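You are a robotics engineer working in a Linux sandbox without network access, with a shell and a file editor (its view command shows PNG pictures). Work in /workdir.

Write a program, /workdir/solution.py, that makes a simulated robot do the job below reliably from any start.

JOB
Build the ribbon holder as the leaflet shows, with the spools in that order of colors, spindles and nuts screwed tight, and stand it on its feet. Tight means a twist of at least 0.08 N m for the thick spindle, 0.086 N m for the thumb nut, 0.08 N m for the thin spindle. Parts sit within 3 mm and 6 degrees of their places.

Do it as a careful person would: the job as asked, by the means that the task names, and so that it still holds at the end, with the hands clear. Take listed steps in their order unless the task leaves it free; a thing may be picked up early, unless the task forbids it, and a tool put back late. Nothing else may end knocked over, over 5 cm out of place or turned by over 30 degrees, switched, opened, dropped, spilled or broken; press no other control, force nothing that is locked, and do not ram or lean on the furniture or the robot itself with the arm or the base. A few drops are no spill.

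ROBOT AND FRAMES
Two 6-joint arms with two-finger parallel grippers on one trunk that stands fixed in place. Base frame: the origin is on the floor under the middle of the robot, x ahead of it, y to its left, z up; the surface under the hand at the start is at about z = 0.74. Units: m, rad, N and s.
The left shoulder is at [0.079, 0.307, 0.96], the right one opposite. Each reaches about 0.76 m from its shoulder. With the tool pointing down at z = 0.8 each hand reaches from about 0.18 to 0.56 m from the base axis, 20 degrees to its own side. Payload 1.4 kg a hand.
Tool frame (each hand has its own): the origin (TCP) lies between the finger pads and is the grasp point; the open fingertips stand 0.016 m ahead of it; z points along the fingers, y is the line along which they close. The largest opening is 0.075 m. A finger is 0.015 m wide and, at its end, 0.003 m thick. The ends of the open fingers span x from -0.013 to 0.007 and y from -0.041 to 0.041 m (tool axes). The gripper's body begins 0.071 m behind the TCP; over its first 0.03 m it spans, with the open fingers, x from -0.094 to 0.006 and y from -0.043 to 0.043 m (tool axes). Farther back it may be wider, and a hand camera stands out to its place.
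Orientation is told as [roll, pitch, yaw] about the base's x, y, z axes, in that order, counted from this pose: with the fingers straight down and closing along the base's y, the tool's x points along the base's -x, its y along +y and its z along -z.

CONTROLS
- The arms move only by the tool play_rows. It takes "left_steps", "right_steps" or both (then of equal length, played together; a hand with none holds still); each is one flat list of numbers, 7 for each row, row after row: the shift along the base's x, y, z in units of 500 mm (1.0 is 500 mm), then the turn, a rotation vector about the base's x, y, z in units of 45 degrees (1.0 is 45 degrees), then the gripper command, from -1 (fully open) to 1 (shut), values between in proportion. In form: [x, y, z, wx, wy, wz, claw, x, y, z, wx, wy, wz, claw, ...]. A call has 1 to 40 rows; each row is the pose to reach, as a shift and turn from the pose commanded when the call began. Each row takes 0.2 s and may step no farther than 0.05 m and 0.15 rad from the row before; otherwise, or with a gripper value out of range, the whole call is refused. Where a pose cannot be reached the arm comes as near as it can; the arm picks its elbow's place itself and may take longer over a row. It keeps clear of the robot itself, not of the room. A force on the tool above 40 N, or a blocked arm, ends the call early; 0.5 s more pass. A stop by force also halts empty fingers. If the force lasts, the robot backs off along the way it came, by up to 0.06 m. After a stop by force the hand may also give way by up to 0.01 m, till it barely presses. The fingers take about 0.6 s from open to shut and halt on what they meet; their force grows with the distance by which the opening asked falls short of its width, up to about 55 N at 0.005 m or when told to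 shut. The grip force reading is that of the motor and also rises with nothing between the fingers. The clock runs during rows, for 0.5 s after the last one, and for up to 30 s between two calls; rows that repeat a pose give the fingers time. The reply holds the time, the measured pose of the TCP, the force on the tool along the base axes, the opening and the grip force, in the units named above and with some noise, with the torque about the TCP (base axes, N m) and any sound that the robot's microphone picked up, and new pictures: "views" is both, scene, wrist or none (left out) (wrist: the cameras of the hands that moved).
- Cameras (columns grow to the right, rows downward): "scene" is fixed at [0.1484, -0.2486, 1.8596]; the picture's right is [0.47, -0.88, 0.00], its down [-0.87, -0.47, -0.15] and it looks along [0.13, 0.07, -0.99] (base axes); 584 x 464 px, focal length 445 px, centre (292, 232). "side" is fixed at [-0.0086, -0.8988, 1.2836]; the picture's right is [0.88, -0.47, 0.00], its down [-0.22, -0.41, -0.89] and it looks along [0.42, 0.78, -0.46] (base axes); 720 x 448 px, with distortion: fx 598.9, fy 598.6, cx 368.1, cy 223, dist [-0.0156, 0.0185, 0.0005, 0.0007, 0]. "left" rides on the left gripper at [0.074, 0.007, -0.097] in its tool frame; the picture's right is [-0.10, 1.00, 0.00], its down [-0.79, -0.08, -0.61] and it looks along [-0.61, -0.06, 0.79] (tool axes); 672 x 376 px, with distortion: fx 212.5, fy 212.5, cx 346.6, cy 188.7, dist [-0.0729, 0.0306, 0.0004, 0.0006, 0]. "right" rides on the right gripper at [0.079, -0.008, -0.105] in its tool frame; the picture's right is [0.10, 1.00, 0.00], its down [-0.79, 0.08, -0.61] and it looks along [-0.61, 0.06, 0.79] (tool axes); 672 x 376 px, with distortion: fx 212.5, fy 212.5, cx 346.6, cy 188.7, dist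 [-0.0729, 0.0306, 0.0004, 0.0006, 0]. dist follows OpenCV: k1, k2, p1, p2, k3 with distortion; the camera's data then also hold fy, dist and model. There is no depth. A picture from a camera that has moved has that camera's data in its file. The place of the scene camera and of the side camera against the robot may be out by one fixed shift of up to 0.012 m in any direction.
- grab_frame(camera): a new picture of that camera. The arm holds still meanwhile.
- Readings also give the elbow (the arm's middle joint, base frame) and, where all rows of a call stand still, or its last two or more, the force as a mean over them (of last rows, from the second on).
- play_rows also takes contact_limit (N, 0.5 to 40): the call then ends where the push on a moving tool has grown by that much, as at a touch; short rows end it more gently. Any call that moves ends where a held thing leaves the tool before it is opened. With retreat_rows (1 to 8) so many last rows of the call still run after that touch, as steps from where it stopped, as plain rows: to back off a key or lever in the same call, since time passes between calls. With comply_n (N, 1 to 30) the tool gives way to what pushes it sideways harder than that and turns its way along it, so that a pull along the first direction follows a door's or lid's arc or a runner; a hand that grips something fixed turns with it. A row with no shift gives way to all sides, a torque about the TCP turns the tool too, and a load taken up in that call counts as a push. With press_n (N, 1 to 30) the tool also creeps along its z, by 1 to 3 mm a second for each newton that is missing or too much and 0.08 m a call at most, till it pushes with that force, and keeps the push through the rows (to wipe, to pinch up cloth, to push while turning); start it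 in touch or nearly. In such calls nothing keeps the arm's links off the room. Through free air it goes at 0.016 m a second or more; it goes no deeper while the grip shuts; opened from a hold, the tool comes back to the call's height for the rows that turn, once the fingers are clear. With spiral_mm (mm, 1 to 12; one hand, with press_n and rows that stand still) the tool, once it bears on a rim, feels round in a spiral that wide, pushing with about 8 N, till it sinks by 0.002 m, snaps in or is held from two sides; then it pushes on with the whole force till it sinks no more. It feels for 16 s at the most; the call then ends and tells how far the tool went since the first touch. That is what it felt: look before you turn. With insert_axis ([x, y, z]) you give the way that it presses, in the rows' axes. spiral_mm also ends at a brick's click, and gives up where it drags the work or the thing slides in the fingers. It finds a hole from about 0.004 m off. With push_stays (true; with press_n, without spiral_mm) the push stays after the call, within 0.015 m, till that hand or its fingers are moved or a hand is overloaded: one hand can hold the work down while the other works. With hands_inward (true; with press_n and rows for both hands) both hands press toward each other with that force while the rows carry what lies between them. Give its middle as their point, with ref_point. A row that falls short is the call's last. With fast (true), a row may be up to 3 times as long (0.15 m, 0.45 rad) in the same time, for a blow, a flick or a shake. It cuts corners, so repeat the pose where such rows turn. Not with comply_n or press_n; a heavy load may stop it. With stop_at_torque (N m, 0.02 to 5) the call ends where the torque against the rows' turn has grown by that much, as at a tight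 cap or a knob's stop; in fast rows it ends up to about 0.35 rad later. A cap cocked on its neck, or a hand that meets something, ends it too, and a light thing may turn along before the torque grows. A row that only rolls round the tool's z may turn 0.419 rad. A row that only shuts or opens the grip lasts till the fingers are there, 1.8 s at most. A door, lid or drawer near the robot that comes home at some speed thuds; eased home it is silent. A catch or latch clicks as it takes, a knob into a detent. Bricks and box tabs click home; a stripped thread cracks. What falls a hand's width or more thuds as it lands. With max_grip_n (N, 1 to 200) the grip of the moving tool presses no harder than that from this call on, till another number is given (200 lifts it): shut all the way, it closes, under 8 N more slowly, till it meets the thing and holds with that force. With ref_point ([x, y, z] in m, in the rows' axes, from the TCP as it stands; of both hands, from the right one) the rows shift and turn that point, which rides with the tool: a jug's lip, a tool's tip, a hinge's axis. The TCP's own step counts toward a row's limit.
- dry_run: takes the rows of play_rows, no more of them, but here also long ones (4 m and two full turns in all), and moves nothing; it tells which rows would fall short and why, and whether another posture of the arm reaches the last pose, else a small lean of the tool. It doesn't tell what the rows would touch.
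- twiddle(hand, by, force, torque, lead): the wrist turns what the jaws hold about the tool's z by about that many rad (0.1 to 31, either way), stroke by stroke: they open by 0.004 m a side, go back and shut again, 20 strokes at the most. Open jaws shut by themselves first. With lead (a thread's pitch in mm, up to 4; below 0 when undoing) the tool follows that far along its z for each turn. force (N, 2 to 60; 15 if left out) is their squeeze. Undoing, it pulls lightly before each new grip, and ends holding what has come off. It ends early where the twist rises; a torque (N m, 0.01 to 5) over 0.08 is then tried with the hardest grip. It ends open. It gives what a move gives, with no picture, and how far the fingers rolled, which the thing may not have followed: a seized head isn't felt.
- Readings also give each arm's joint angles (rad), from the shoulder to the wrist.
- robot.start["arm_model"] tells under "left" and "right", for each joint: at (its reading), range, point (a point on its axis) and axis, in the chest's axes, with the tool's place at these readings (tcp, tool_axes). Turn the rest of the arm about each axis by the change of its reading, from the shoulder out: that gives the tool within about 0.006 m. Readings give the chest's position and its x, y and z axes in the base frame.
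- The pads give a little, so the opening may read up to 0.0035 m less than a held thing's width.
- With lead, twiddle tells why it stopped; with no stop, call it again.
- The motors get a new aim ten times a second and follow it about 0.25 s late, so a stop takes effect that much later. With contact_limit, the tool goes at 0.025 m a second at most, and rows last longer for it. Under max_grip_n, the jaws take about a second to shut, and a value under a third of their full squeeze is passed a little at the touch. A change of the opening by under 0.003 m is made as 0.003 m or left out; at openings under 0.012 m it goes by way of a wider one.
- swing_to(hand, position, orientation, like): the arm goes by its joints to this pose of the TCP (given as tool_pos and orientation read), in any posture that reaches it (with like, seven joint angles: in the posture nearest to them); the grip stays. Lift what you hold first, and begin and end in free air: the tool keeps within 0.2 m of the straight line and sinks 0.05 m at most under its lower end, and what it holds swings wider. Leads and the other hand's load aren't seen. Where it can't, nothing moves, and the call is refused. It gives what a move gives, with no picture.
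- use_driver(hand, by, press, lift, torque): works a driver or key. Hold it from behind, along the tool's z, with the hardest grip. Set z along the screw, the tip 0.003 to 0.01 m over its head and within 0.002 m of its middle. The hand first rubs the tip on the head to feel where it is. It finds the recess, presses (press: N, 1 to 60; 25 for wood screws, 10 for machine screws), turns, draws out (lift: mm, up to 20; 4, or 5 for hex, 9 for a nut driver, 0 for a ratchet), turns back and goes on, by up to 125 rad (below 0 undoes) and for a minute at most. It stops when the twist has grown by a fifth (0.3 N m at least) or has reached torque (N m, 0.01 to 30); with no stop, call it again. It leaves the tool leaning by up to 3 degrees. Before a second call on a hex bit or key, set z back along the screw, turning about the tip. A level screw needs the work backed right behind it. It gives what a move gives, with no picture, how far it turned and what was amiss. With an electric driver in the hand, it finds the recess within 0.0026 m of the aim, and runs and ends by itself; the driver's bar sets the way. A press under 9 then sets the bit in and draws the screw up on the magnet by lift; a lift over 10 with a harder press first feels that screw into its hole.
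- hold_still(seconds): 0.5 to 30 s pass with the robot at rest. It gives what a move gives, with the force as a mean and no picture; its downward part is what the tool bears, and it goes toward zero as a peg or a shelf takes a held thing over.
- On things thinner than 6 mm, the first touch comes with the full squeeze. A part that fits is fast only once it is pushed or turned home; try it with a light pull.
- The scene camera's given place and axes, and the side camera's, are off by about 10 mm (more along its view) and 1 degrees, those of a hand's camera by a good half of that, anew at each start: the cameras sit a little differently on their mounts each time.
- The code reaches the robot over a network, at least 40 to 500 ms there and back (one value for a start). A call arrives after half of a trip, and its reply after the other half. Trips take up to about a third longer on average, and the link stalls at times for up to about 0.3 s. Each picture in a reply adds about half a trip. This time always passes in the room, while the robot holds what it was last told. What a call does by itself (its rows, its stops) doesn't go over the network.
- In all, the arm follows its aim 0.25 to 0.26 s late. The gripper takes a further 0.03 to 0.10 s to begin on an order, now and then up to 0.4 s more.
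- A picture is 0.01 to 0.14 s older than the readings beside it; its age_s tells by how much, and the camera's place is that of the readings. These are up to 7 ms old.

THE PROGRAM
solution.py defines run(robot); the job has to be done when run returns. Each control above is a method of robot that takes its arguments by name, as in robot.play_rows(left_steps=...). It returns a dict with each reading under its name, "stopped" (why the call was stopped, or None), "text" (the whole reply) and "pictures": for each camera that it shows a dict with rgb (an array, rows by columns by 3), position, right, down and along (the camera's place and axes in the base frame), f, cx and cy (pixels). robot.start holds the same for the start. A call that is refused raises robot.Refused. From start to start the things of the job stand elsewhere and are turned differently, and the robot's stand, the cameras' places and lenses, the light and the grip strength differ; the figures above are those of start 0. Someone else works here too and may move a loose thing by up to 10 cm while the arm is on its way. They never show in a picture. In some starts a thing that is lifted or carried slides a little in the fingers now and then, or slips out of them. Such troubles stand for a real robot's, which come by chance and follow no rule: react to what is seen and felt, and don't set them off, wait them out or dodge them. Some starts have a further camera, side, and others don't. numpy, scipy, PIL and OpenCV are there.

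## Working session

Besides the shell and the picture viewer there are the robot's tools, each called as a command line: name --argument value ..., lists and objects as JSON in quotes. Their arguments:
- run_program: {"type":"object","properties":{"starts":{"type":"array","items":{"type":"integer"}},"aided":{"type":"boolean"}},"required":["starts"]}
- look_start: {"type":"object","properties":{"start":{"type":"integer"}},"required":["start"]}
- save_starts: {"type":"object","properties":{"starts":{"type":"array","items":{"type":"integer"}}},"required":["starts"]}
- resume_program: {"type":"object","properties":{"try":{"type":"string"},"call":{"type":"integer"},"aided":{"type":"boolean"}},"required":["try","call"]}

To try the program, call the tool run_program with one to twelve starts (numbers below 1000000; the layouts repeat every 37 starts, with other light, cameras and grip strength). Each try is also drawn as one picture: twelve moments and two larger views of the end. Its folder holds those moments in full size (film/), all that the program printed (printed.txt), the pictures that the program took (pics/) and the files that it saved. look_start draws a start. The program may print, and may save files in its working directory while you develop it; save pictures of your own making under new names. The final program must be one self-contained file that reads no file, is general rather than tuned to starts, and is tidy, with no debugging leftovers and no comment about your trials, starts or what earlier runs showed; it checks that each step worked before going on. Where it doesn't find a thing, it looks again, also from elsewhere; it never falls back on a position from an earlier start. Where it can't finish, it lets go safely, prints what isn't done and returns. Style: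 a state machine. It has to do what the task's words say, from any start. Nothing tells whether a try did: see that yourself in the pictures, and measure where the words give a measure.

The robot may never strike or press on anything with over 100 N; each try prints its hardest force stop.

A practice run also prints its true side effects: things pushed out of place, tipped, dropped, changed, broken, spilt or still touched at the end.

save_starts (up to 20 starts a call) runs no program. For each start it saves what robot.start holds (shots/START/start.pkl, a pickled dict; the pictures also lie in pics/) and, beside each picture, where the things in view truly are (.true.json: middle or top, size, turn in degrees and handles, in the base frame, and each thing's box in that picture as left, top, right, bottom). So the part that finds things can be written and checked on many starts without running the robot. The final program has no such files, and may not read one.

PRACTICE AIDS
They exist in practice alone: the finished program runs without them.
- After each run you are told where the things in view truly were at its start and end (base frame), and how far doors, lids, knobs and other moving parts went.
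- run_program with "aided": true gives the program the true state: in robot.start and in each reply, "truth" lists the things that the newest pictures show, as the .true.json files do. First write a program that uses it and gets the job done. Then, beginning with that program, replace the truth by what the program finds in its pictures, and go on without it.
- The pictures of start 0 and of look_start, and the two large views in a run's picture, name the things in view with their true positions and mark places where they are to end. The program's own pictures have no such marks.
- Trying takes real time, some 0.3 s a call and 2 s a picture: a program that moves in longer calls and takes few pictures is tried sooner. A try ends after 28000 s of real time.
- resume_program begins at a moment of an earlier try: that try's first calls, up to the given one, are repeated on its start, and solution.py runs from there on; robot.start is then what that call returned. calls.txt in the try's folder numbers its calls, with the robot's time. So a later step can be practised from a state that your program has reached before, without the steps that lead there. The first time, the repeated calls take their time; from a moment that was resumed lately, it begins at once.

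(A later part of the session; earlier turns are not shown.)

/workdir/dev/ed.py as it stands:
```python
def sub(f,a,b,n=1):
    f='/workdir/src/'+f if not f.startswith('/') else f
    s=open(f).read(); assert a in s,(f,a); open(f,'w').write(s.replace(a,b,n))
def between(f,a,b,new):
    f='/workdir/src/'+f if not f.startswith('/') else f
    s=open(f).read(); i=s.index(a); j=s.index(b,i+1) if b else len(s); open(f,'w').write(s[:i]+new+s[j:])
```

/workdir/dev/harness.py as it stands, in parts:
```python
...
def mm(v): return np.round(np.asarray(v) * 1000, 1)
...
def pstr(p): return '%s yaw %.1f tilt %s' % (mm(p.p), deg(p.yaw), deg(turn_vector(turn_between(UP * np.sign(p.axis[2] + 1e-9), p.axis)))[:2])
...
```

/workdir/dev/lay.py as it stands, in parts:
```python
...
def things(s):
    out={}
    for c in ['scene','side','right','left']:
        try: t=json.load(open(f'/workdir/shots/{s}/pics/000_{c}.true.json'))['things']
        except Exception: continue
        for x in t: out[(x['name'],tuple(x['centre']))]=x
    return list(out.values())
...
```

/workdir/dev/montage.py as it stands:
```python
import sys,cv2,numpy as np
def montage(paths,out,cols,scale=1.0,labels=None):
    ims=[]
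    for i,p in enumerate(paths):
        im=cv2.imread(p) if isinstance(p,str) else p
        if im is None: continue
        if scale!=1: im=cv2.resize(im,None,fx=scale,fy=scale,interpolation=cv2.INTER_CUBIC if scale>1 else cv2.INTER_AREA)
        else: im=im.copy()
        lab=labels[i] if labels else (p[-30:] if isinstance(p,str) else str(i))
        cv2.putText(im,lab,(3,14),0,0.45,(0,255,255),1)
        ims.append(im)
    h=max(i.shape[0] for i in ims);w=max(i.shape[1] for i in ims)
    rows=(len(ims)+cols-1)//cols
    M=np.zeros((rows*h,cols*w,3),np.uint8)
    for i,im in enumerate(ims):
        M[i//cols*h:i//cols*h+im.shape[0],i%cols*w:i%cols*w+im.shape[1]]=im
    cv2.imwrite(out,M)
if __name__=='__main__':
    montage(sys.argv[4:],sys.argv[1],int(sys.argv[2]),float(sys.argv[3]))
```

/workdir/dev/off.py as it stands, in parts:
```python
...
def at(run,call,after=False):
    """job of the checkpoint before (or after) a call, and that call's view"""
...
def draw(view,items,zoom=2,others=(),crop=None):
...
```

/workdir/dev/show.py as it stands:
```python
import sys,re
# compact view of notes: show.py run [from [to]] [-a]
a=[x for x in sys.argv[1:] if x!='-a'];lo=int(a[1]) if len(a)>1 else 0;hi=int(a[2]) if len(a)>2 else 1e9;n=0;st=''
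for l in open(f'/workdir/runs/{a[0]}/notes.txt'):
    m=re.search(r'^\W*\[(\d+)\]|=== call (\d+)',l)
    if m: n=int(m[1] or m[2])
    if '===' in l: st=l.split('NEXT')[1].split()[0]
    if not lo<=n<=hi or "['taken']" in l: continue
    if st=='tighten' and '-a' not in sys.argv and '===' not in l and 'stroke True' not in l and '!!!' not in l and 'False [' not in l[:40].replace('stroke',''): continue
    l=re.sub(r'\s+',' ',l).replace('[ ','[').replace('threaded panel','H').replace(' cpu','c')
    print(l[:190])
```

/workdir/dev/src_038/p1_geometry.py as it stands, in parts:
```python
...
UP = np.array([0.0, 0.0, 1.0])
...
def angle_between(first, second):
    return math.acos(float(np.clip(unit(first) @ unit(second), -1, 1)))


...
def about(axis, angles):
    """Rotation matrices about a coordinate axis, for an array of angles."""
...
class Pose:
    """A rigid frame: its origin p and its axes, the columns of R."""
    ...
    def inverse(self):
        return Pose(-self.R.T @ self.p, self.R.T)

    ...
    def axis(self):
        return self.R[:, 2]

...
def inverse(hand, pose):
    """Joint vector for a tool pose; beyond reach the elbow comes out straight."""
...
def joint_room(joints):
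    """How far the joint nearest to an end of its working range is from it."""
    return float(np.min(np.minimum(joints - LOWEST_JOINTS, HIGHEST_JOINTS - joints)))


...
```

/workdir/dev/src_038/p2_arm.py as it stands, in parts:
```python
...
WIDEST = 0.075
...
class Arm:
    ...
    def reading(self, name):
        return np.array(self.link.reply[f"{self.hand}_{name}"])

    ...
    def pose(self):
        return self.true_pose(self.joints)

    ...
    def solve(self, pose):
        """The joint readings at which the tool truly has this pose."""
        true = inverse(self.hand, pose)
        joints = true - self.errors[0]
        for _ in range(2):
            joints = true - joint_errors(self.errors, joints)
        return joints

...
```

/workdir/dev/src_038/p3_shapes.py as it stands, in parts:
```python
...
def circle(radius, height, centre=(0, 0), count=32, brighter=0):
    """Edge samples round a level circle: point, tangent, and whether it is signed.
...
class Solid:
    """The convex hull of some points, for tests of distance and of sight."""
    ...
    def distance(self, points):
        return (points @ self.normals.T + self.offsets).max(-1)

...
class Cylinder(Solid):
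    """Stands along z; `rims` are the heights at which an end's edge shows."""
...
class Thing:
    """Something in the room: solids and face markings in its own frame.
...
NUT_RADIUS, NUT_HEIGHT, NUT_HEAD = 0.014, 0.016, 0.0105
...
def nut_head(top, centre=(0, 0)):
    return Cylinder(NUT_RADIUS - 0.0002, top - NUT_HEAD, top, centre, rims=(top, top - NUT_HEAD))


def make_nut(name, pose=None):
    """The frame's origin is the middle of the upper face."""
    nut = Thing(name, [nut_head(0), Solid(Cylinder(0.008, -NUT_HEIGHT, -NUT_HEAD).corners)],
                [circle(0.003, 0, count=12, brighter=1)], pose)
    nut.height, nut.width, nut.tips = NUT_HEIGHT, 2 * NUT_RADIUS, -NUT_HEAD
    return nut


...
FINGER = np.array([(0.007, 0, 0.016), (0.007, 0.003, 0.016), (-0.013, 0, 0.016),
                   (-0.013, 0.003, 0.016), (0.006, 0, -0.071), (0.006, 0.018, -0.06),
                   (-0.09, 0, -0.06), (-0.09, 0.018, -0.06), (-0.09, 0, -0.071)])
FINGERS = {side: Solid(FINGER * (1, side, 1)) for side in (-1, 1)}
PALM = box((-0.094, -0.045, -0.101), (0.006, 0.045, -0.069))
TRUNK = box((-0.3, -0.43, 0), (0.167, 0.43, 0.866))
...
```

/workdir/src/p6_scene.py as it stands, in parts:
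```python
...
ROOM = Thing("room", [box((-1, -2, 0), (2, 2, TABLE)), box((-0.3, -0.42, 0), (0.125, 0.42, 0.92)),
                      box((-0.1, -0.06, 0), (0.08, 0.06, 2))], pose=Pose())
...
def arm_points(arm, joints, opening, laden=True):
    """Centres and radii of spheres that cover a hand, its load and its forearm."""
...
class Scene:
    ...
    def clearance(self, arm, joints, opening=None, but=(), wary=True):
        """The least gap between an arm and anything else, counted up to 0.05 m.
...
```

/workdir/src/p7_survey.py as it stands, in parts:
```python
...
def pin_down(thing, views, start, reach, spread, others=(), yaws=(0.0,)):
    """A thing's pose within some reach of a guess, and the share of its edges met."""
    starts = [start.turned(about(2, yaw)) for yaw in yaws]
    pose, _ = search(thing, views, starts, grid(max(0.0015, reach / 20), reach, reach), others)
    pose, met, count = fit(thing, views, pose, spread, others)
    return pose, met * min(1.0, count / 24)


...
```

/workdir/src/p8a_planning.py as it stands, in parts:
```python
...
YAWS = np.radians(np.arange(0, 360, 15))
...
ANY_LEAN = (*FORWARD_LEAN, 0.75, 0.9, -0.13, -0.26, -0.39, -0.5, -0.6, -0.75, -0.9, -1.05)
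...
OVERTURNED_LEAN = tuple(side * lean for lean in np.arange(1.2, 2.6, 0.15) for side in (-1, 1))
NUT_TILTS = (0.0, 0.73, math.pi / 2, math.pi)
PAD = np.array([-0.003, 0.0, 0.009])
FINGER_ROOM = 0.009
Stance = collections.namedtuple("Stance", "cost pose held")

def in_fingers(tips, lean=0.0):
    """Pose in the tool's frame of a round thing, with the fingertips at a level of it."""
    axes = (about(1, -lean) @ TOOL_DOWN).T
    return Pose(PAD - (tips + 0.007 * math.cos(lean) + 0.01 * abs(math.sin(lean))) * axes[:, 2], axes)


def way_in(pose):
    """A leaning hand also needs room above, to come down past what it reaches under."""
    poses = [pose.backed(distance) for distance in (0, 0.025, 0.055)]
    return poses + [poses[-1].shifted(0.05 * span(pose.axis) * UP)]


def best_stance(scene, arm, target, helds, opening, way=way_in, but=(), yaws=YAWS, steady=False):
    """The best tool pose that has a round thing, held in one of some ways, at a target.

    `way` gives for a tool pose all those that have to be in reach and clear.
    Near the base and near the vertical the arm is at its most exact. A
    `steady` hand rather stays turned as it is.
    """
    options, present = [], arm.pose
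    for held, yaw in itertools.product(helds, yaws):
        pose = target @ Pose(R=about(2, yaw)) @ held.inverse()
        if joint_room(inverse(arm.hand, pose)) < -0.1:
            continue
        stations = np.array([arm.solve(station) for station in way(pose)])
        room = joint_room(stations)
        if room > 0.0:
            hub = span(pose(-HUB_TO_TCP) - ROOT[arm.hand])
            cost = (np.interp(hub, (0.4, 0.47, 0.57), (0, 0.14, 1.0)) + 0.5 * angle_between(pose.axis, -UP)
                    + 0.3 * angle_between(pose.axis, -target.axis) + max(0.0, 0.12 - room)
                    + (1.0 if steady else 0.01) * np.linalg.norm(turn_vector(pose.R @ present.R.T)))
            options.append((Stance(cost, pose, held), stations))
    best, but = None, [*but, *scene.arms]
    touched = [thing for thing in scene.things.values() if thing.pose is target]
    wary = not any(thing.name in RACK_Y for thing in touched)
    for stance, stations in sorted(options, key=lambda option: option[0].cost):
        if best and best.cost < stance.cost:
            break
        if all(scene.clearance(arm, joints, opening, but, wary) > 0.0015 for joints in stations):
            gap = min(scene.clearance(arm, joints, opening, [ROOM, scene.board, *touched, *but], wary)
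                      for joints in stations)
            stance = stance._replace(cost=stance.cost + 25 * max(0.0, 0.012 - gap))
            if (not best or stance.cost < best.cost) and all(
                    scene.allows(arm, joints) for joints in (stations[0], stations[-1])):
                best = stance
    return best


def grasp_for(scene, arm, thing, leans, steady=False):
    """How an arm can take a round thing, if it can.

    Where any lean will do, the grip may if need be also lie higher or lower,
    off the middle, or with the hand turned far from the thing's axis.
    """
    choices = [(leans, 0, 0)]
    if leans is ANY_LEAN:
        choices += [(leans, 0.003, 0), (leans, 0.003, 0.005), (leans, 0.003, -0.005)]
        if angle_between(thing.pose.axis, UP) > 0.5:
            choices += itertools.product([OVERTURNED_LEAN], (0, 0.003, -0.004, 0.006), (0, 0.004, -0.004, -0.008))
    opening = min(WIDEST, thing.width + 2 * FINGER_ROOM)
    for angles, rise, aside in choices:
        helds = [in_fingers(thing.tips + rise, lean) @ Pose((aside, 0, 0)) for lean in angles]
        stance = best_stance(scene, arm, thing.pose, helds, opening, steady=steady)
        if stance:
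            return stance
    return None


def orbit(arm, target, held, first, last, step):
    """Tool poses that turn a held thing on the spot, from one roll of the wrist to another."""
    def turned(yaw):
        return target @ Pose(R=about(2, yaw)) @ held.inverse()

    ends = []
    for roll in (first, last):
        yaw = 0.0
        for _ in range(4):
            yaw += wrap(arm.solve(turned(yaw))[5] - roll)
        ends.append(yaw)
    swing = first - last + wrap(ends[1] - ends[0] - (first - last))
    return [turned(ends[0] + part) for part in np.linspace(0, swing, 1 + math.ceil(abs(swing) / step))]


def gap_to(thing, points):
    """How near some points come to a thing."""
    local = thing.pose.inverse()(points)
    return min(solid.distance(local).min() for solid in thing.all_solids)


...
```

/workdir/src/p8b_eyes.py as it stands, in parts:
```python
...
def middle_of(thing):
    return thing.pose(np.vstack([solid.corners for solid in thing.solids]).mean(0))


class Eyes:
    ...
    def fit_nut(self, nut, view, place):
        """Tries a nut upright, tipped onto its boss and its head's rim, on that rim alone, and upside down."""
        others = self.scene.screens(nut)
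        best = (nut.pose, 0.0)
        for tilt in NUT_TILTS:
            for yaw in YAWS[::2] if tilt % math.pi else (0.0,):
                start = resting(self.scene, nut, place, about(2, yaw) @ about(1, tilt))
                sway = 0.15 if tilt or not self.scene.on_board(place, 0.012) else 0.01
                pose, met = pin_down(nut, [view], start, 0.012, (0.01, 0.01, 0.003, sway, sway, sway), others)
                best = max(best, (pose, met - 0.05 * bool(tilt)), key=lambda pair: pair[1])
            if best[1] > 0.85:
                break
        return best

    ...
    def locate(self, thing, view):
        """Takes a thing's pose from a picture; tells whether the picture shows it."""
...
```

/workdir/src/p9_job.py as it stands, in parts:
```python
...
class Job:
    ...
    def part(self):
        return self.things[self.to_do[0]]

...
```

```bash
cd /workdir/dev; grep -n "nut 2" ../runs/034_start4/notes.txt | cut -c1-190 | grep -v "===" | head -8; python3 show.py 038_start78 721 736 | cut -c1-200; cat > t.py <<'EOF'
from off import *
for run,call in (('038_start24',765),('038_start78',725)):
    job,v=at(run,call,after=True);sc=job.scene;t=job.things['nut 2']
    print(run,pstr(t.pose),'board',pstr(sc.board.pose),'local',mm(sc.board.pose.inverse()(t.pose.p)),'berth',job.right.berth)
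    R=[];a=job.right
    for lean in ANY_LEAN+OVERTURNED_LEAN:
      for yaw in YAWS:
       for rise,aside in ((0,0),(0.003,0),(0,-0.004),(0,0.004)):
        held=in_fingers(t.tips+rise,lean)@Pose((aside,0,0));pose=t.pose@Pose(R=about(2,yaw))@held.inverse()
        if pose.axis[2]>-0.3: continue
        st=np.array([a.solve(p) for p in way_in(pose)])
        if joint_room(st)>-0.05:
            c=[round(sc.clearance(a,j,0.046,sc.arms),4) for j in st];R.append((min(c),a.hand,round(lean,2),round(np.degrees(yaw)),c,st,pose.axis,rise,aside,round(joint_room(st),2)))
    for r in sorted(R,key=lambda r:-r[0])[:6]:
        j=r[5][np.argmin(r[4])];c=r[0];P,rad=arm_points(a,j,0.046)
        gaps={x.name:round(float(gap_to(x,P[rad==0])),4) for x in [ROOM,sc.board,t]};gaps['trunk']=round(float((TRUNK.distance(P)-rad).min()),4)
        print(r[2:5],r[6:],gaps)
    cv2.imwrite('/tmp/%s.png'%run,draw(v,[(t,t.pose)],6,crop=500))
cv2.imwrite('/tmp/a.png',np.hstack([cv2.imread('/tmp/%s.png'%r) for r in ('038_start24','038_start78')]))
EOF
python3 t.py
```

```text
397:  [758] locate r nut 2 True [ 237.5 -158.3  757. ] yaw 150.1 tilt [-17.6 -36. ] 0.39/18 0.50/18 0.65/17 TRUE [ 235 -161  751] y106.0 t38
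398:!!! [758] TROUBLE take_part ['nut 2'] the right hand can't get at the nut 2
402:  [766] locate r nut 2 True [ 237.2 -158.6  757.2] yaw -180.0 tilt [  0.6 -40.8] 0.56/18 0.44/18 0.72/18 TRUE [ 235 -161  751] y106.0 t38
403:  [771] locate r nut 2 True [ 237.3 -158.8  757. ] yaw 180.0 tilt [ -0.5 -40.1] 0.33/42 0.17/18 0.50/18 TRUE [ 235 -161  751] y106.0 t38
404:  [775] grip r nut 2 t 1896.5 [ 233.9 -159.6  768.3] yaw 170.0 tilt [11.5 10.3] roll 33.2 aim-p [ 0.5 -0.3 -0.4] open 26.5 F [-0.5  0.   0.3] Mz -0.03
406:  [783] locate r nut 2 True [ 393.8 -354.5  763.7] yaw 0.0 tilt [0. 0.] 0.93/42 TRUE [ 385 -359  757] y37.0 t0
407:  [785] grip r nut 2 t 1920.8 [ 391.7 -352.3  769.9] yaw 120.0 tilt [-0.1  0.3] roll 46.4 aim-p [ 0.3  0.4 -0.6] open 26.5 F [ 0.7 -0.1 -0.5] Mz 0.03
409:  [789] gauge nut 2 [-3.6 -0.2  5.4] axis [ 0.0062 -0.0001 -1.    ] 0.93/30 0.93/30
 [721] locate r H True [340.5 -57.1 760.8] yaw -76.2 tilt [-0.7 0.7] 0.81/114 TRUE [335 -60 755] y-168.0 t0 
 [721] height nut 1 1.0 0.89/56 
=== call 721 time 1917.7c 127 NEXT place_holder ['nut 2'] 
=== call 721 time 1917.7c 127 NEXT take_part ['nut 2'] 
 [725] locate r nut 2 True [236.5 -158.1 755.7] yaw 150.8 tilt [-3.2 -39.9] 0.60/43 0.60/43 0.47/47 TRUE [235 -161 751] y107.0 t38 
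!!! [725] TROUBLE take_part ['nut 2'] the right hand can't get at the nut 2 
=== call 725 time 1930.4c 129 NEXT recover ['nut 2'] 
=== call 726 time 1933.5c 129 NEXT place_holder ['nut 2'] 
=== call 726 time 1933.5c 129 NEXT take_part ['nut 2'] 
 [729] locate r nut 2 True [235.6 -158.8 756.9] yaw 179.9 tilt [-2.1 -39.1] 0.31/61 0.34/61 0.65/46 TRUE [235 -161 751] y107.0 t38 
 [731] SAYS ['heard: thud'] 
!!! [731] TROUBLE take_part ['nut 2'] the fingers missed the nut 2 
=== call 731 time 1958.1c 141 NEXT recover ['nut 2'] 
=== call 732 time 1960.3c 141 NEXT place_holder ['nut 2'] 
=== call 732 time 1960.3c 141 NEXT take_part ['nut 2'] 
 [735] locate r nut 2 True [251.8 -148.5 753.8] yaw 2.7 tilt [-8.6 87.8] 0.17/60 0.19/62 0.22/46 TRUE [376 -59 885] y167.0 t0 
!!! [735] TROUBLE take_part ['nut 2'] the right hand can't get at the nut 2 
=== call 735 time 1972.7c 154 NEXT recover ['nut 2'] 
=== call 735 time 1972.7c 154 NEXT place_holder ['nut 2'] 
=== call 735 time 1972.7c 154 NEXT take_part ['nut 2'] 
038_start24 [ 202.7 -180.   754.1] yaw -178.3 tilt [  4.1 -89. ] board [393.2 101.5 747.6] yaw 1.9 tilt [-0.   1.3] local [-199.9 -275.     2.2] berth 0.0
(0.9, 0, [-0.0044, 0.0045, 0.0238, 0.0429]) (array([-0.6338, -0.0294, -0.7729]), 0, 0.004, 0.13) {'room': 0.0063, 'board': -0.0044, 'nut 2': 0.0094, 'trunk': 0.0189}
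(0.9, 0, [-0.0051, -0.0032, 0.0161, 0.0427]) (array([-0.6338, -0.0294, -0.7729]), 0, -0.004, 0.15) {'room': -0.0017, 'board': -0.0051, 'nut 2': 0.0091, 'trunk': 0.0187}
(0.75, 0, [-0.0066, -0.0051, 0.0155, 0.048]) (array([-0.7421, -0.0344, -0.6694]), 0, 0.004, -0.02) {'room': -0.0003, 'board': -0.0066, 'nut 2': 0.0094, 'trunk': 0.0241}
(0.9, 345, [-0.0066, -0.0028, 0.0165, 0.0427]) (array([-0.6239, -0.2319, -0.7463]), 0, 0.004, 0.03) {'room': -0.0001, 'board': -0.0066, 'nut 2': 0.0094, 'trunk': 0.017}
(0.9, 15, [-0.0067, -0.0057, 0.0126, 0.0434]) (array([-0.6428,  0.1732, -0.7462]), 0, 0, 0.18) {'room': -0.004, 'board': -0.0067, 'nut 2': 0.0091, 'trunk': 0.0204}
(0.9, 15, [-0.0067, -0.0067, 0.0126, 0.0453]) (array([-0.6428,  0.1732, -0.7462]), 0.003, 0, 0.17) {'room': -0.004, 'board': -0.0067, 'nut 2': 0.0091, 'trunk': 0.0234}
038_start78 [ 236.5 -158.1  755.7] yaw 150.8 tilt [ -3.2 -39.9] board [426.4  39.4 747.2] yaw 4.8 tilt [0.1 1. ] local [-205.9 -180.7    5.8] berth 0.0
(np.float64(-1.2), 195, [0.0019, 0.013, 0.0142, 0.0181]) (array([-0.4709,  0.1089, -0.8754]), 0.003, 0, 0.29) {'room': 0.0068, 'board': 0.0019, 'nut 2': 0.0092, 'trunk': 0.0247}
(np.float64(-1.2), 195, [0.0005, 0.0125, 0.0154, 0.0183]) (array([-0.4709,  0.1089, -0.8754]), 0, -0.004, 0.28) {'room': 0.0071, 'board': 0.0005, 'nut 2': 0.0091, 'trunk': 0.0297}
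(np.float64(-1.2), 180, [-0.0, 0.0141, 0.032, 0.0427]) (array([-0.4139,  0.3433, -0.8431]), 0.003, 0, 0.41) {'room': 0.0026, 'board': -0.0, 'nut 2': 0.0091, 'trunk': 0.0179}
(np.float64(-1.2), 195, [-0.0004, 0.0128, 0.0145, 0.0176]) (array([-0.4709,  0.1089, -0.8754]), 0, 0, 0.29) {'room': 0.0045, 'board': -0.0004, 'nut 2': 0.0092, 'trunk': 0.0267}
(np.float64(-1.2), 180, [-0.0013, 0.0134, 0.0307, 0.0431]) (array([-0.4139,  0.3433, -0.8431]), 0, -0.004, 0.4) {'room': 0.0028, 'board': -0.0013, 'nut 2': 0.0091, 'trunk': 0.0226}
(np.float64(-1.2), 195, [-0.0013, 0.0127, 0.0137, 0.017]) (array([-0.4709,  0.1089, -0.8754]), 0, 0.004, 0.31) {'room': 0.0019, 'board': -0.0013, 'nut 2': 0.0091, 'trunk': 0.0236}
```

View /tmp/a.png

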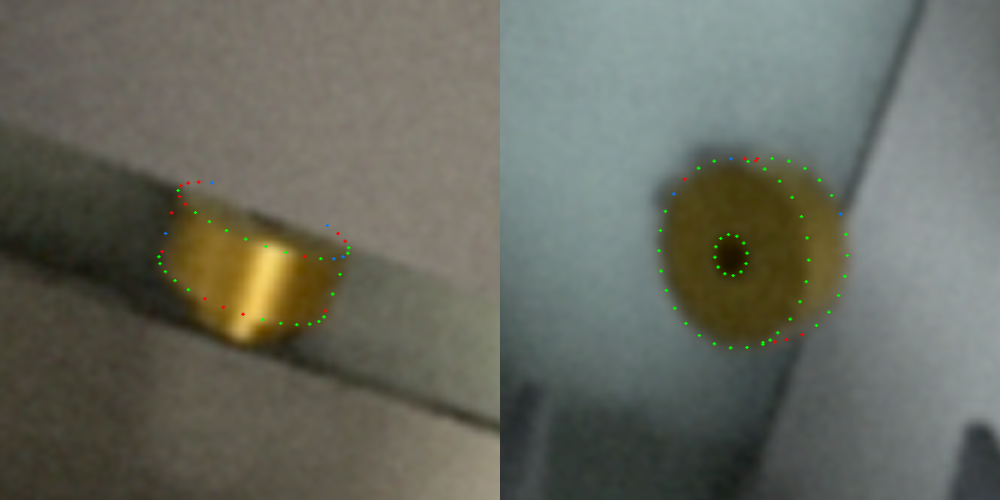

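```bash
cd /workdir/dev; sed -n '/^class Solid/,/^class Thing/p' ../src/p3_shapes.py; cat > t.py <<'EOF'
from off import *
for run,calls in (('038_start78',(729,730,731)),('034_start4',(771,774,775))):
  for call in calls:
    job,v=at(run,call);a=job.right
    if call==calls[0]:
        t=job.things['nut 2'];job.eyes.locate(t,v);P=t.pose;print(pstr(P))
    loc=P.inverse()@a.pose
    print(run,call,pstr(a.pose),'open',a.opening,'PAD in nut',mm(loc(PAD)),'tips',mm(loc(np.array([(0.007,0,0.016),(-0.013,0,0.016)]))),'zaxis',loc.axis,'y',loc.R[:,1],'low',mm(a.pose(np.array([(x,y,0.016) for x in (0.007,-0.013) for y in (-0.023,0.023)]))[:,2]),a.reading('wrist_force'))
EOF
python3 t.py
```

```text
class Solid:
    """The convex hull of some points, for tests of distance and of sight."""

    def __init__(self, corners):
        self.corners = np.array(corners, float)
        self.hull = ConvexHull(self.corners)
        planes = np.unique(self.hull.equations.round(6), axis=0)
        self.normals, self.offsets = planes[:, :3], planes[:, 3]
        self.middle = self.corners.mean(0)
        self.reach = np.linalg.norm(self.corners - self.middle, axis=1).max()

    @functools.lru_cache(maxsize=64)
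    def skin(self, spacing):
        """Points spread over the surface, the corners among them."""
        shares = np.linspace(0, 1, 2 + int(4 * self.reach / spacing))
        mixes = np.array([(a, b, 1 - a - b) for a in shares for b in shares if a + b < 1.001])
        points = (mixes @ self.corners[self.hull.simplices]).reshape(-1, 3)
        kept = np.unique((points / spacing).round(), axis=0, return_index=True)[1]
        return np.vstack([self.corners, points[kept]])

    def distance(self, points):
        return (points @ self.normals.T + self.offsets).max(-1)

    def hides(self, eye, points, grown):
        """Which lines of sight from the eye pass through the solid."""
        at_eye = self.normals @ eye + self.offsets - grown
        at_point = points @ self.normals.T + self.offsets - grown
        crossing = at_eye / (at_eye - at_point + 1e-12)
        enters = np.where(at_eye > 0, np.where(at_point > 0, 2, crossing), 0).max(-1)
        leaves = np.where((at_eye <= 0) & (at_point > 0), crossing, 1).min(-1)
        return enters < leaves

    def edges(self, eye):
        return np.zeros((0, 7))


def box(low, high):
    return Solid(list(itertools.product(*zip(low, high))))


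class Cylinder(Solid):
    """Stands along z; `rims` are the heights at which an end's edge shows."""

    def __init__(self, radius, low, high, centre=(0, 0), rims=()):
        super().__init__(np.vstack([circle(radius, z, centre, 20)[:, :3] for z in (low, high)]))
        self.radius, self.low, self.high = radius, low, high
        self.centre, self.rims = np.array(centre, float), rims

    def edges(self, eye):
        away = eye[:2] - self.centre
        half = math.acos(min(1.0, self.radius / (span(away) + 1e-9)))
        lines = [circle(self.radius, z, self.centre, 8 + int(1500 * self.radius)) for z in self.rims]
        for side in (-1, 1) if half else ():
            x, y = self.centre + self.radius * heading(bearing(away) + side * half)[:2]
            lines.append(segment((x, y, self.low + 0.002), (x, y, self.high - 0.002)))
        return np.vstack(lines + [super().edges(eye)])


class Plate(Solid):
    """A flat piece with a convex outline, which runs counterclockwise."""

    def __init__(self, outline, low, high):
        super().__init__([(x, y, z) for x, y in outline for z in (low, high)])
        self.outline, self.low, self.high = np.array(outline), low, high

    def edges(self, eye):
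        """The outline as the eye sees it."""
        lines = []
        near, far = (self.high, self.low) if eye[2] > self.low else (self.low, self.high)
        for start, end in zip(self.outline, np.roll(self.outline, -1, axis=0)):
            along, to_eye = end - start, eye[:2] - start
            side_shows = along[0] * to_eye[1] < along[1] * to_eye[0]
            for z in (near, far) if side_shows else (near,):
                lines.append(segment((*start, z), (*end, z), 0.005))
        return np.vstack(lines)


class Thing:
[ 235.6 -158.8  756.9] yaw 179.9 tilt [ -2.1 -39.1]
038_start78 729 [ 268.4 -166.5  819.9] yaw 173.5 tilt [ 6.1 28.6] open 0.046 PAD in nut [-58.    7.8  21.8] tips [[-47.8   6.3  28.5]
 [-55.2   7.7  10. ]] zaxis [ 0.9214 -0.1134 -0.3718] y [-0.1303 -0.9913 -0.0205] low [808.4 810.3 798.6 800.5] [-0.7 -0.2 -0.1]
038_start78 730 [ 241.7 -162.9  773. ] yaw 171.7 tilt [13.5 28.1] open 0.046 PAD in nut [-7.8  2.5  2.5] tips [[ 2.  -0.1  9.3]
 [-5.   1.8 -9.3]] zaxis [ 0.9018 -0.2358 -0.3621] y [-0.254  -0.9672 -0.0027] low [759.8 765.9 749.8 755.9] [-0.6  0.4  0.1]
038_start78 731 [ 241.8 -162.3  774.1] yaw 171.7 tilt [13.8 28.2] open 0.0 PAD in nut [-8.6  1.9  3.3] tips [[ 1.2 -0.7 10.1]
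 [-5.8  1.2 -8.6]] zaxis [ 0.9018 -0.2399 -0.3594] y [-0.2577 -0.9662 -0.0016] low [760.8 767.1 750.8 757.1] [-0.6  0.4  0.1]
[ 237.3 -158.3  756.9] yaw 150.5 tilt [ -9.1 -37.6]
034_start4 771 [ 242.7 -171.9  823.9] yaw 171.0 tilt [11.8  9.7] open 0.046 PAD in nut [-44.7   0.5  39.1] tips [[-33.1   2.8  42.4]
 [-45.2  -1.5  27. ]] zaxis [ 0.7834  0.0118 -0.6214] y [ 0.1425 -0.9766  0.1612] low [805.9 813.8 801.9 809.8] [-0.1 -0.5 -0.4]
034_start4 774 [ 233.5 -159.6  768.1] yaw 170.1 tilt [11.4 10.3] open 0.046 PAD in nut [0.6 0.7 3. ] tips [[12.1  2.9  6.5]
 [ 0.1 -1.1 -9. ]] zaxis [ 0.7878  0.0221 -0.6155] y [ 0.1383 -0.9802  0.1418] low [750.5 757.9 746.3 753.6] [-1.  -0.1 -0.6]
034_start4 775 [ 233.9 -159.6  768.3] yaw 170.0 tilt [11.5 10.3] open 0.0265 PAD in nut [0.2 0.6 2.9] tips [[11.7  2.7  6.3]
 [-0.3 -1.2 -9.2]] zaxis [ 0.788   0.02   -0.6154] y [ 0.136  -0.9804  0.1424] low [750.6 758.  746.4 753.8] [-0.5  0.   0.3]
```

```bash
cd /workdir/dev; cat > e1.py <<'EOF'
from ed import *
between('p8a_planning.py','def grasp_for','def orbit','''def bite(thing, held):
    """How deep between the fingers the axis of a round thing lies, over its gripped part."""
    return -FINGER_FACE.distance(held(np.outer(np.linspace(thing.tips, -0.002, 6), UP))).min()


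def grasp_for(scene, arm, thing, leans, steady=False):
    """How an arm can take a round thing, if it can.

    Where any lean will do, the grip may if need be also lie off the middle,
    the hand turn far from the thing's axis, and a fingertip touch the board.
    """
    choices = [([in_fingers(thing.tips, lean) for lean in leans], LEAST_GAP)]
    if leans is ANY_LEAN:
        overturned = angle_between(thing.pose.axis, UP) > 0.5
        helds = [in_fingers(thing.tips + rise, lean) @ Pose((aside, 0, 0)) for lean, rise, aside in itertools.product(
            leans + OVERTURNED_LEAN * int(overturned), (0, 0.003, -0.004), (0, 0.004, -0.004, 0.008, -0.008))]
        choices += [([held for held in helds if bite(thing, held) > least], gap)
                    for least, gap in ((0.0055, LEAST_GAP), (0.0045, -0.001), (0.0033, -0.002))]
    for helds, gap in choices:
        stance = best_stance(scene, arm, thing.pose, helds, min(WIDEST, thing.width + 2 * FINGER_ROOM),
                             steady=steady, least_gap=gap)
        if stance:
            return stance
    return None


''')
sub('p8a_planning.py','''def best_stance(scene, arm, target, helds, opening, way=way_in, but=(), yaws=YAWS, steady=False):''','''def best_stance(scene, arm, target, helds, opening, way=way_in, but=(), yaws=YAWS,
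                steady=False, least_gap=LEAST_GAP):''')
sub('p8a_planning.py','but, wary) > 0.0015 for','but, wary) > least_gap for')
sub('p8a_planning.py','FINGER_ROOM = 0.009\n','FINGER_ROOM, LEAST_GAP = 0.009, 0.0015\n')
sub('p8a_planning.py','''        if joint_room(inverse(arm.hand, pose)) < -0.1:''','''        if pose.axis[2] > -0.3 or joint_room(inverse(arm.hand, pose)) < -0.1:''')
sub('p3_shapes.py','''PALM = box''','''FINGER_FACE = Solid([(x, y, z) for x, _, z in FINGER for y in (-1, 1)])
PALM = box''')
between('p3_shapes.py','def make_nut','    nut.height','''def make_nut(name, pose=None, overturned=False):
    """The frame's origin is the middle of the upper face. The boss only shows when it is not underneath."""
    boss = Cylinder(0.008, -NUT_HEIGHT, -NUT_HEAD + 0.002, rims=(-NUT_HEIGHT,))
    nut = Thing(name, [nut_head(0), boss if overturned else Solid(boss.corners)],
                [circle(0.003, 0, count=12, brighter=1)], pose)
''')
sub('p8b_eyes.py','''        for tilt in NUT_TILTS:
            for yaw''','''        for tilt in NUT_TILTS:
            shape = make_nut(nut.name, overturned=tilt > 1)
            for yaw''')
sub('p8b_eyes.py','pose, met = pin_down(nut, [view], start, 0.012,','pose, met = pin_down(shape, [view], start, 0.012,')
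EOF
python3 e1.py; cat > t.py <<'EOF'
from off import *
ims=[]
for run,calls in (('038_start24',(150,765,769,773,788)),('038_start78',(725,729))):
  for call in calls:
    job,v=at(run,call,after=True);sc=job.scene;t=job.things['nut 2'];t0=time.time()
    if call>700 and run[-1]=='8': t.pose=Pose((0.2365,-0.158,0.756),about(1,-0.7))
    t.pose,met=job.eyes.fit_nut(t,v,middle_of(t));t1=time.time()
    job.right.is_allowed=lambda j:True;job.left.is_allowed=lambda j:True
    g=grasp_for(sc,job.right,t,ANY_LEAN)
    print(run,call,pstr(t.pose),'%.2f'%met,g and (round(g.cost,2),pstr(g.pose),mm(g.held.inverse()(PAD)),mm(bite(t,g.held)),mm(sc.clearance(job.right,job.right.solve(g.pose),0.046,sc.arms))),'%.0f %.0f s'%(t1-t0,time.time()-t1))
    ims.append(draw(v,[(make_nut('n',overturned=abs(t.pose.axis[2])<0.5),t.pose)],5,crop=300))
cv2.imwrite('/tmp/a.png',np.hstack(ims[:5]))
EOF
python3 t.py
```

```text
038_start24 150 [ 192.1 -180.5  754. ] yaw -171.4 tilt [  7.  -89.1] 0.59 None 1 13 s
038_start24 765 [ 193.3 -179.6  753.3] yaw 0.9 tilt [-2.7 85.6] 0.52 None 0 11 s
038_start24 769 [ 192.6 -179.4  753.3] yaw 1.3 tilt [-6.7 87.9] 0.52 None 0 12 s
038_start24 773 [ 201.5 -179.7  756.4] yaw -0.2 tilt [-0.3 47.6] 0.48 (np.float64(0.65), '[ 197.6 -179.6  770.8] yaw 179.9 tilt [-0.3 32.8]', array([-8. ,  0. , -1.2]), np.float64(4.1), np.float64(-1.2)) 1 18 s
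038_start24 788 [ 207.2 -189.1  757.5] yaw -0.3 tilt [-0.5 49.5] 0.43 (np.float64(0.7), '[ 200.2 -189.1  770.2] yaw -180.0 tilt [-0.5 27.2]', array([-8. ,  0. , -4.2]), np.float64(5.5), np.float64(-1.7)) 0 18 s
038_start78 725 [ 236.5 -158.1  755.6] yaw 150.7 tilt [ -3.2 -40.1] 0.80 (np.float64(0.64), '[ 237.3 -158.7  766. ] yaw 173.6 tilt [ 6.5 28. ]', array([0. , 0. , 1.4]), np.float64(5.8), np.float64(-0.4)) 0 9 s
038_start78 729 [ 235.6 -158.8  756.9] yaw 179.9 tilt [ -2.4 -39. ] 0.81 (np.float64(0.67), '[ 236.4 -160.4  767.1] yaw 171.4 tilt [13.7 28.1]', array([0. , 0. , 1.4]), np.float64(5.8), np.float64(0.2)) 0 6 s
```

View /tmp/a.png

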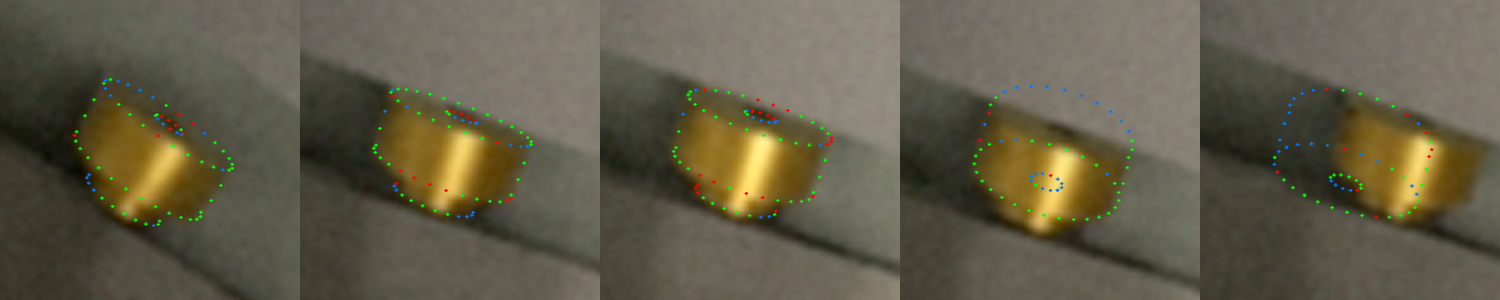

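```bash
cd /workdir; ls; ls dev; wc -l src/*.py; cat dev/mk.sh; cat dev/y1.py
```

```text
__pycache__
dev
pics
runs
shots
solution.py
src
start0
a.py
an1.py
an2.py
an3.py
an4.py
an5.py
an6.py
anl.py
ba.py
base0.py
base1.py
bg.py
bh.py
br.py
calls.py
cam.py
conv.py
dbg.py
dbg1.py
dbg2.py
dbg3.py
dry.py
dry_more.py
dryall.sh
e1.py
e2.py
e3.py
e4.py
e5.py
ed.py
harness.py
kin0.py
lay.py
mk.sh
montage.py
nb.py
off.py
resume.txt
ring0.py
show.py
sink.py
src_037
src_038
st1.py
t.py
t2.py
tmp.py
v1.py
x1.py
x2.py
x3.py
x4.py
x5.py
x6.py
y1.py
y2.py
y3.py
y4.py
   205 src/p1_geometry.py
   241 src/p2_arm.py
   225 src/p3_shapes.py
   313 src/p4_vision.py
    97 src/p5_calibration.py
   164 src/p6_scene.py
   147 src/p7_survey.py
   206 src/p8a_planning.py
   231 src/p8b_eyes.py
   407 src/p8c_hands.py
   437 src/p9_job.py
  2673 total
#!/bin/bash
# usage: mk.sh experiment.py
cd /workdir; cat src/p*.py dev/harness.py dev/$1 > solution.py; python3 -m py_compile solution.py && echo built
def experiment(robot):
    drive(restore(robot))
```

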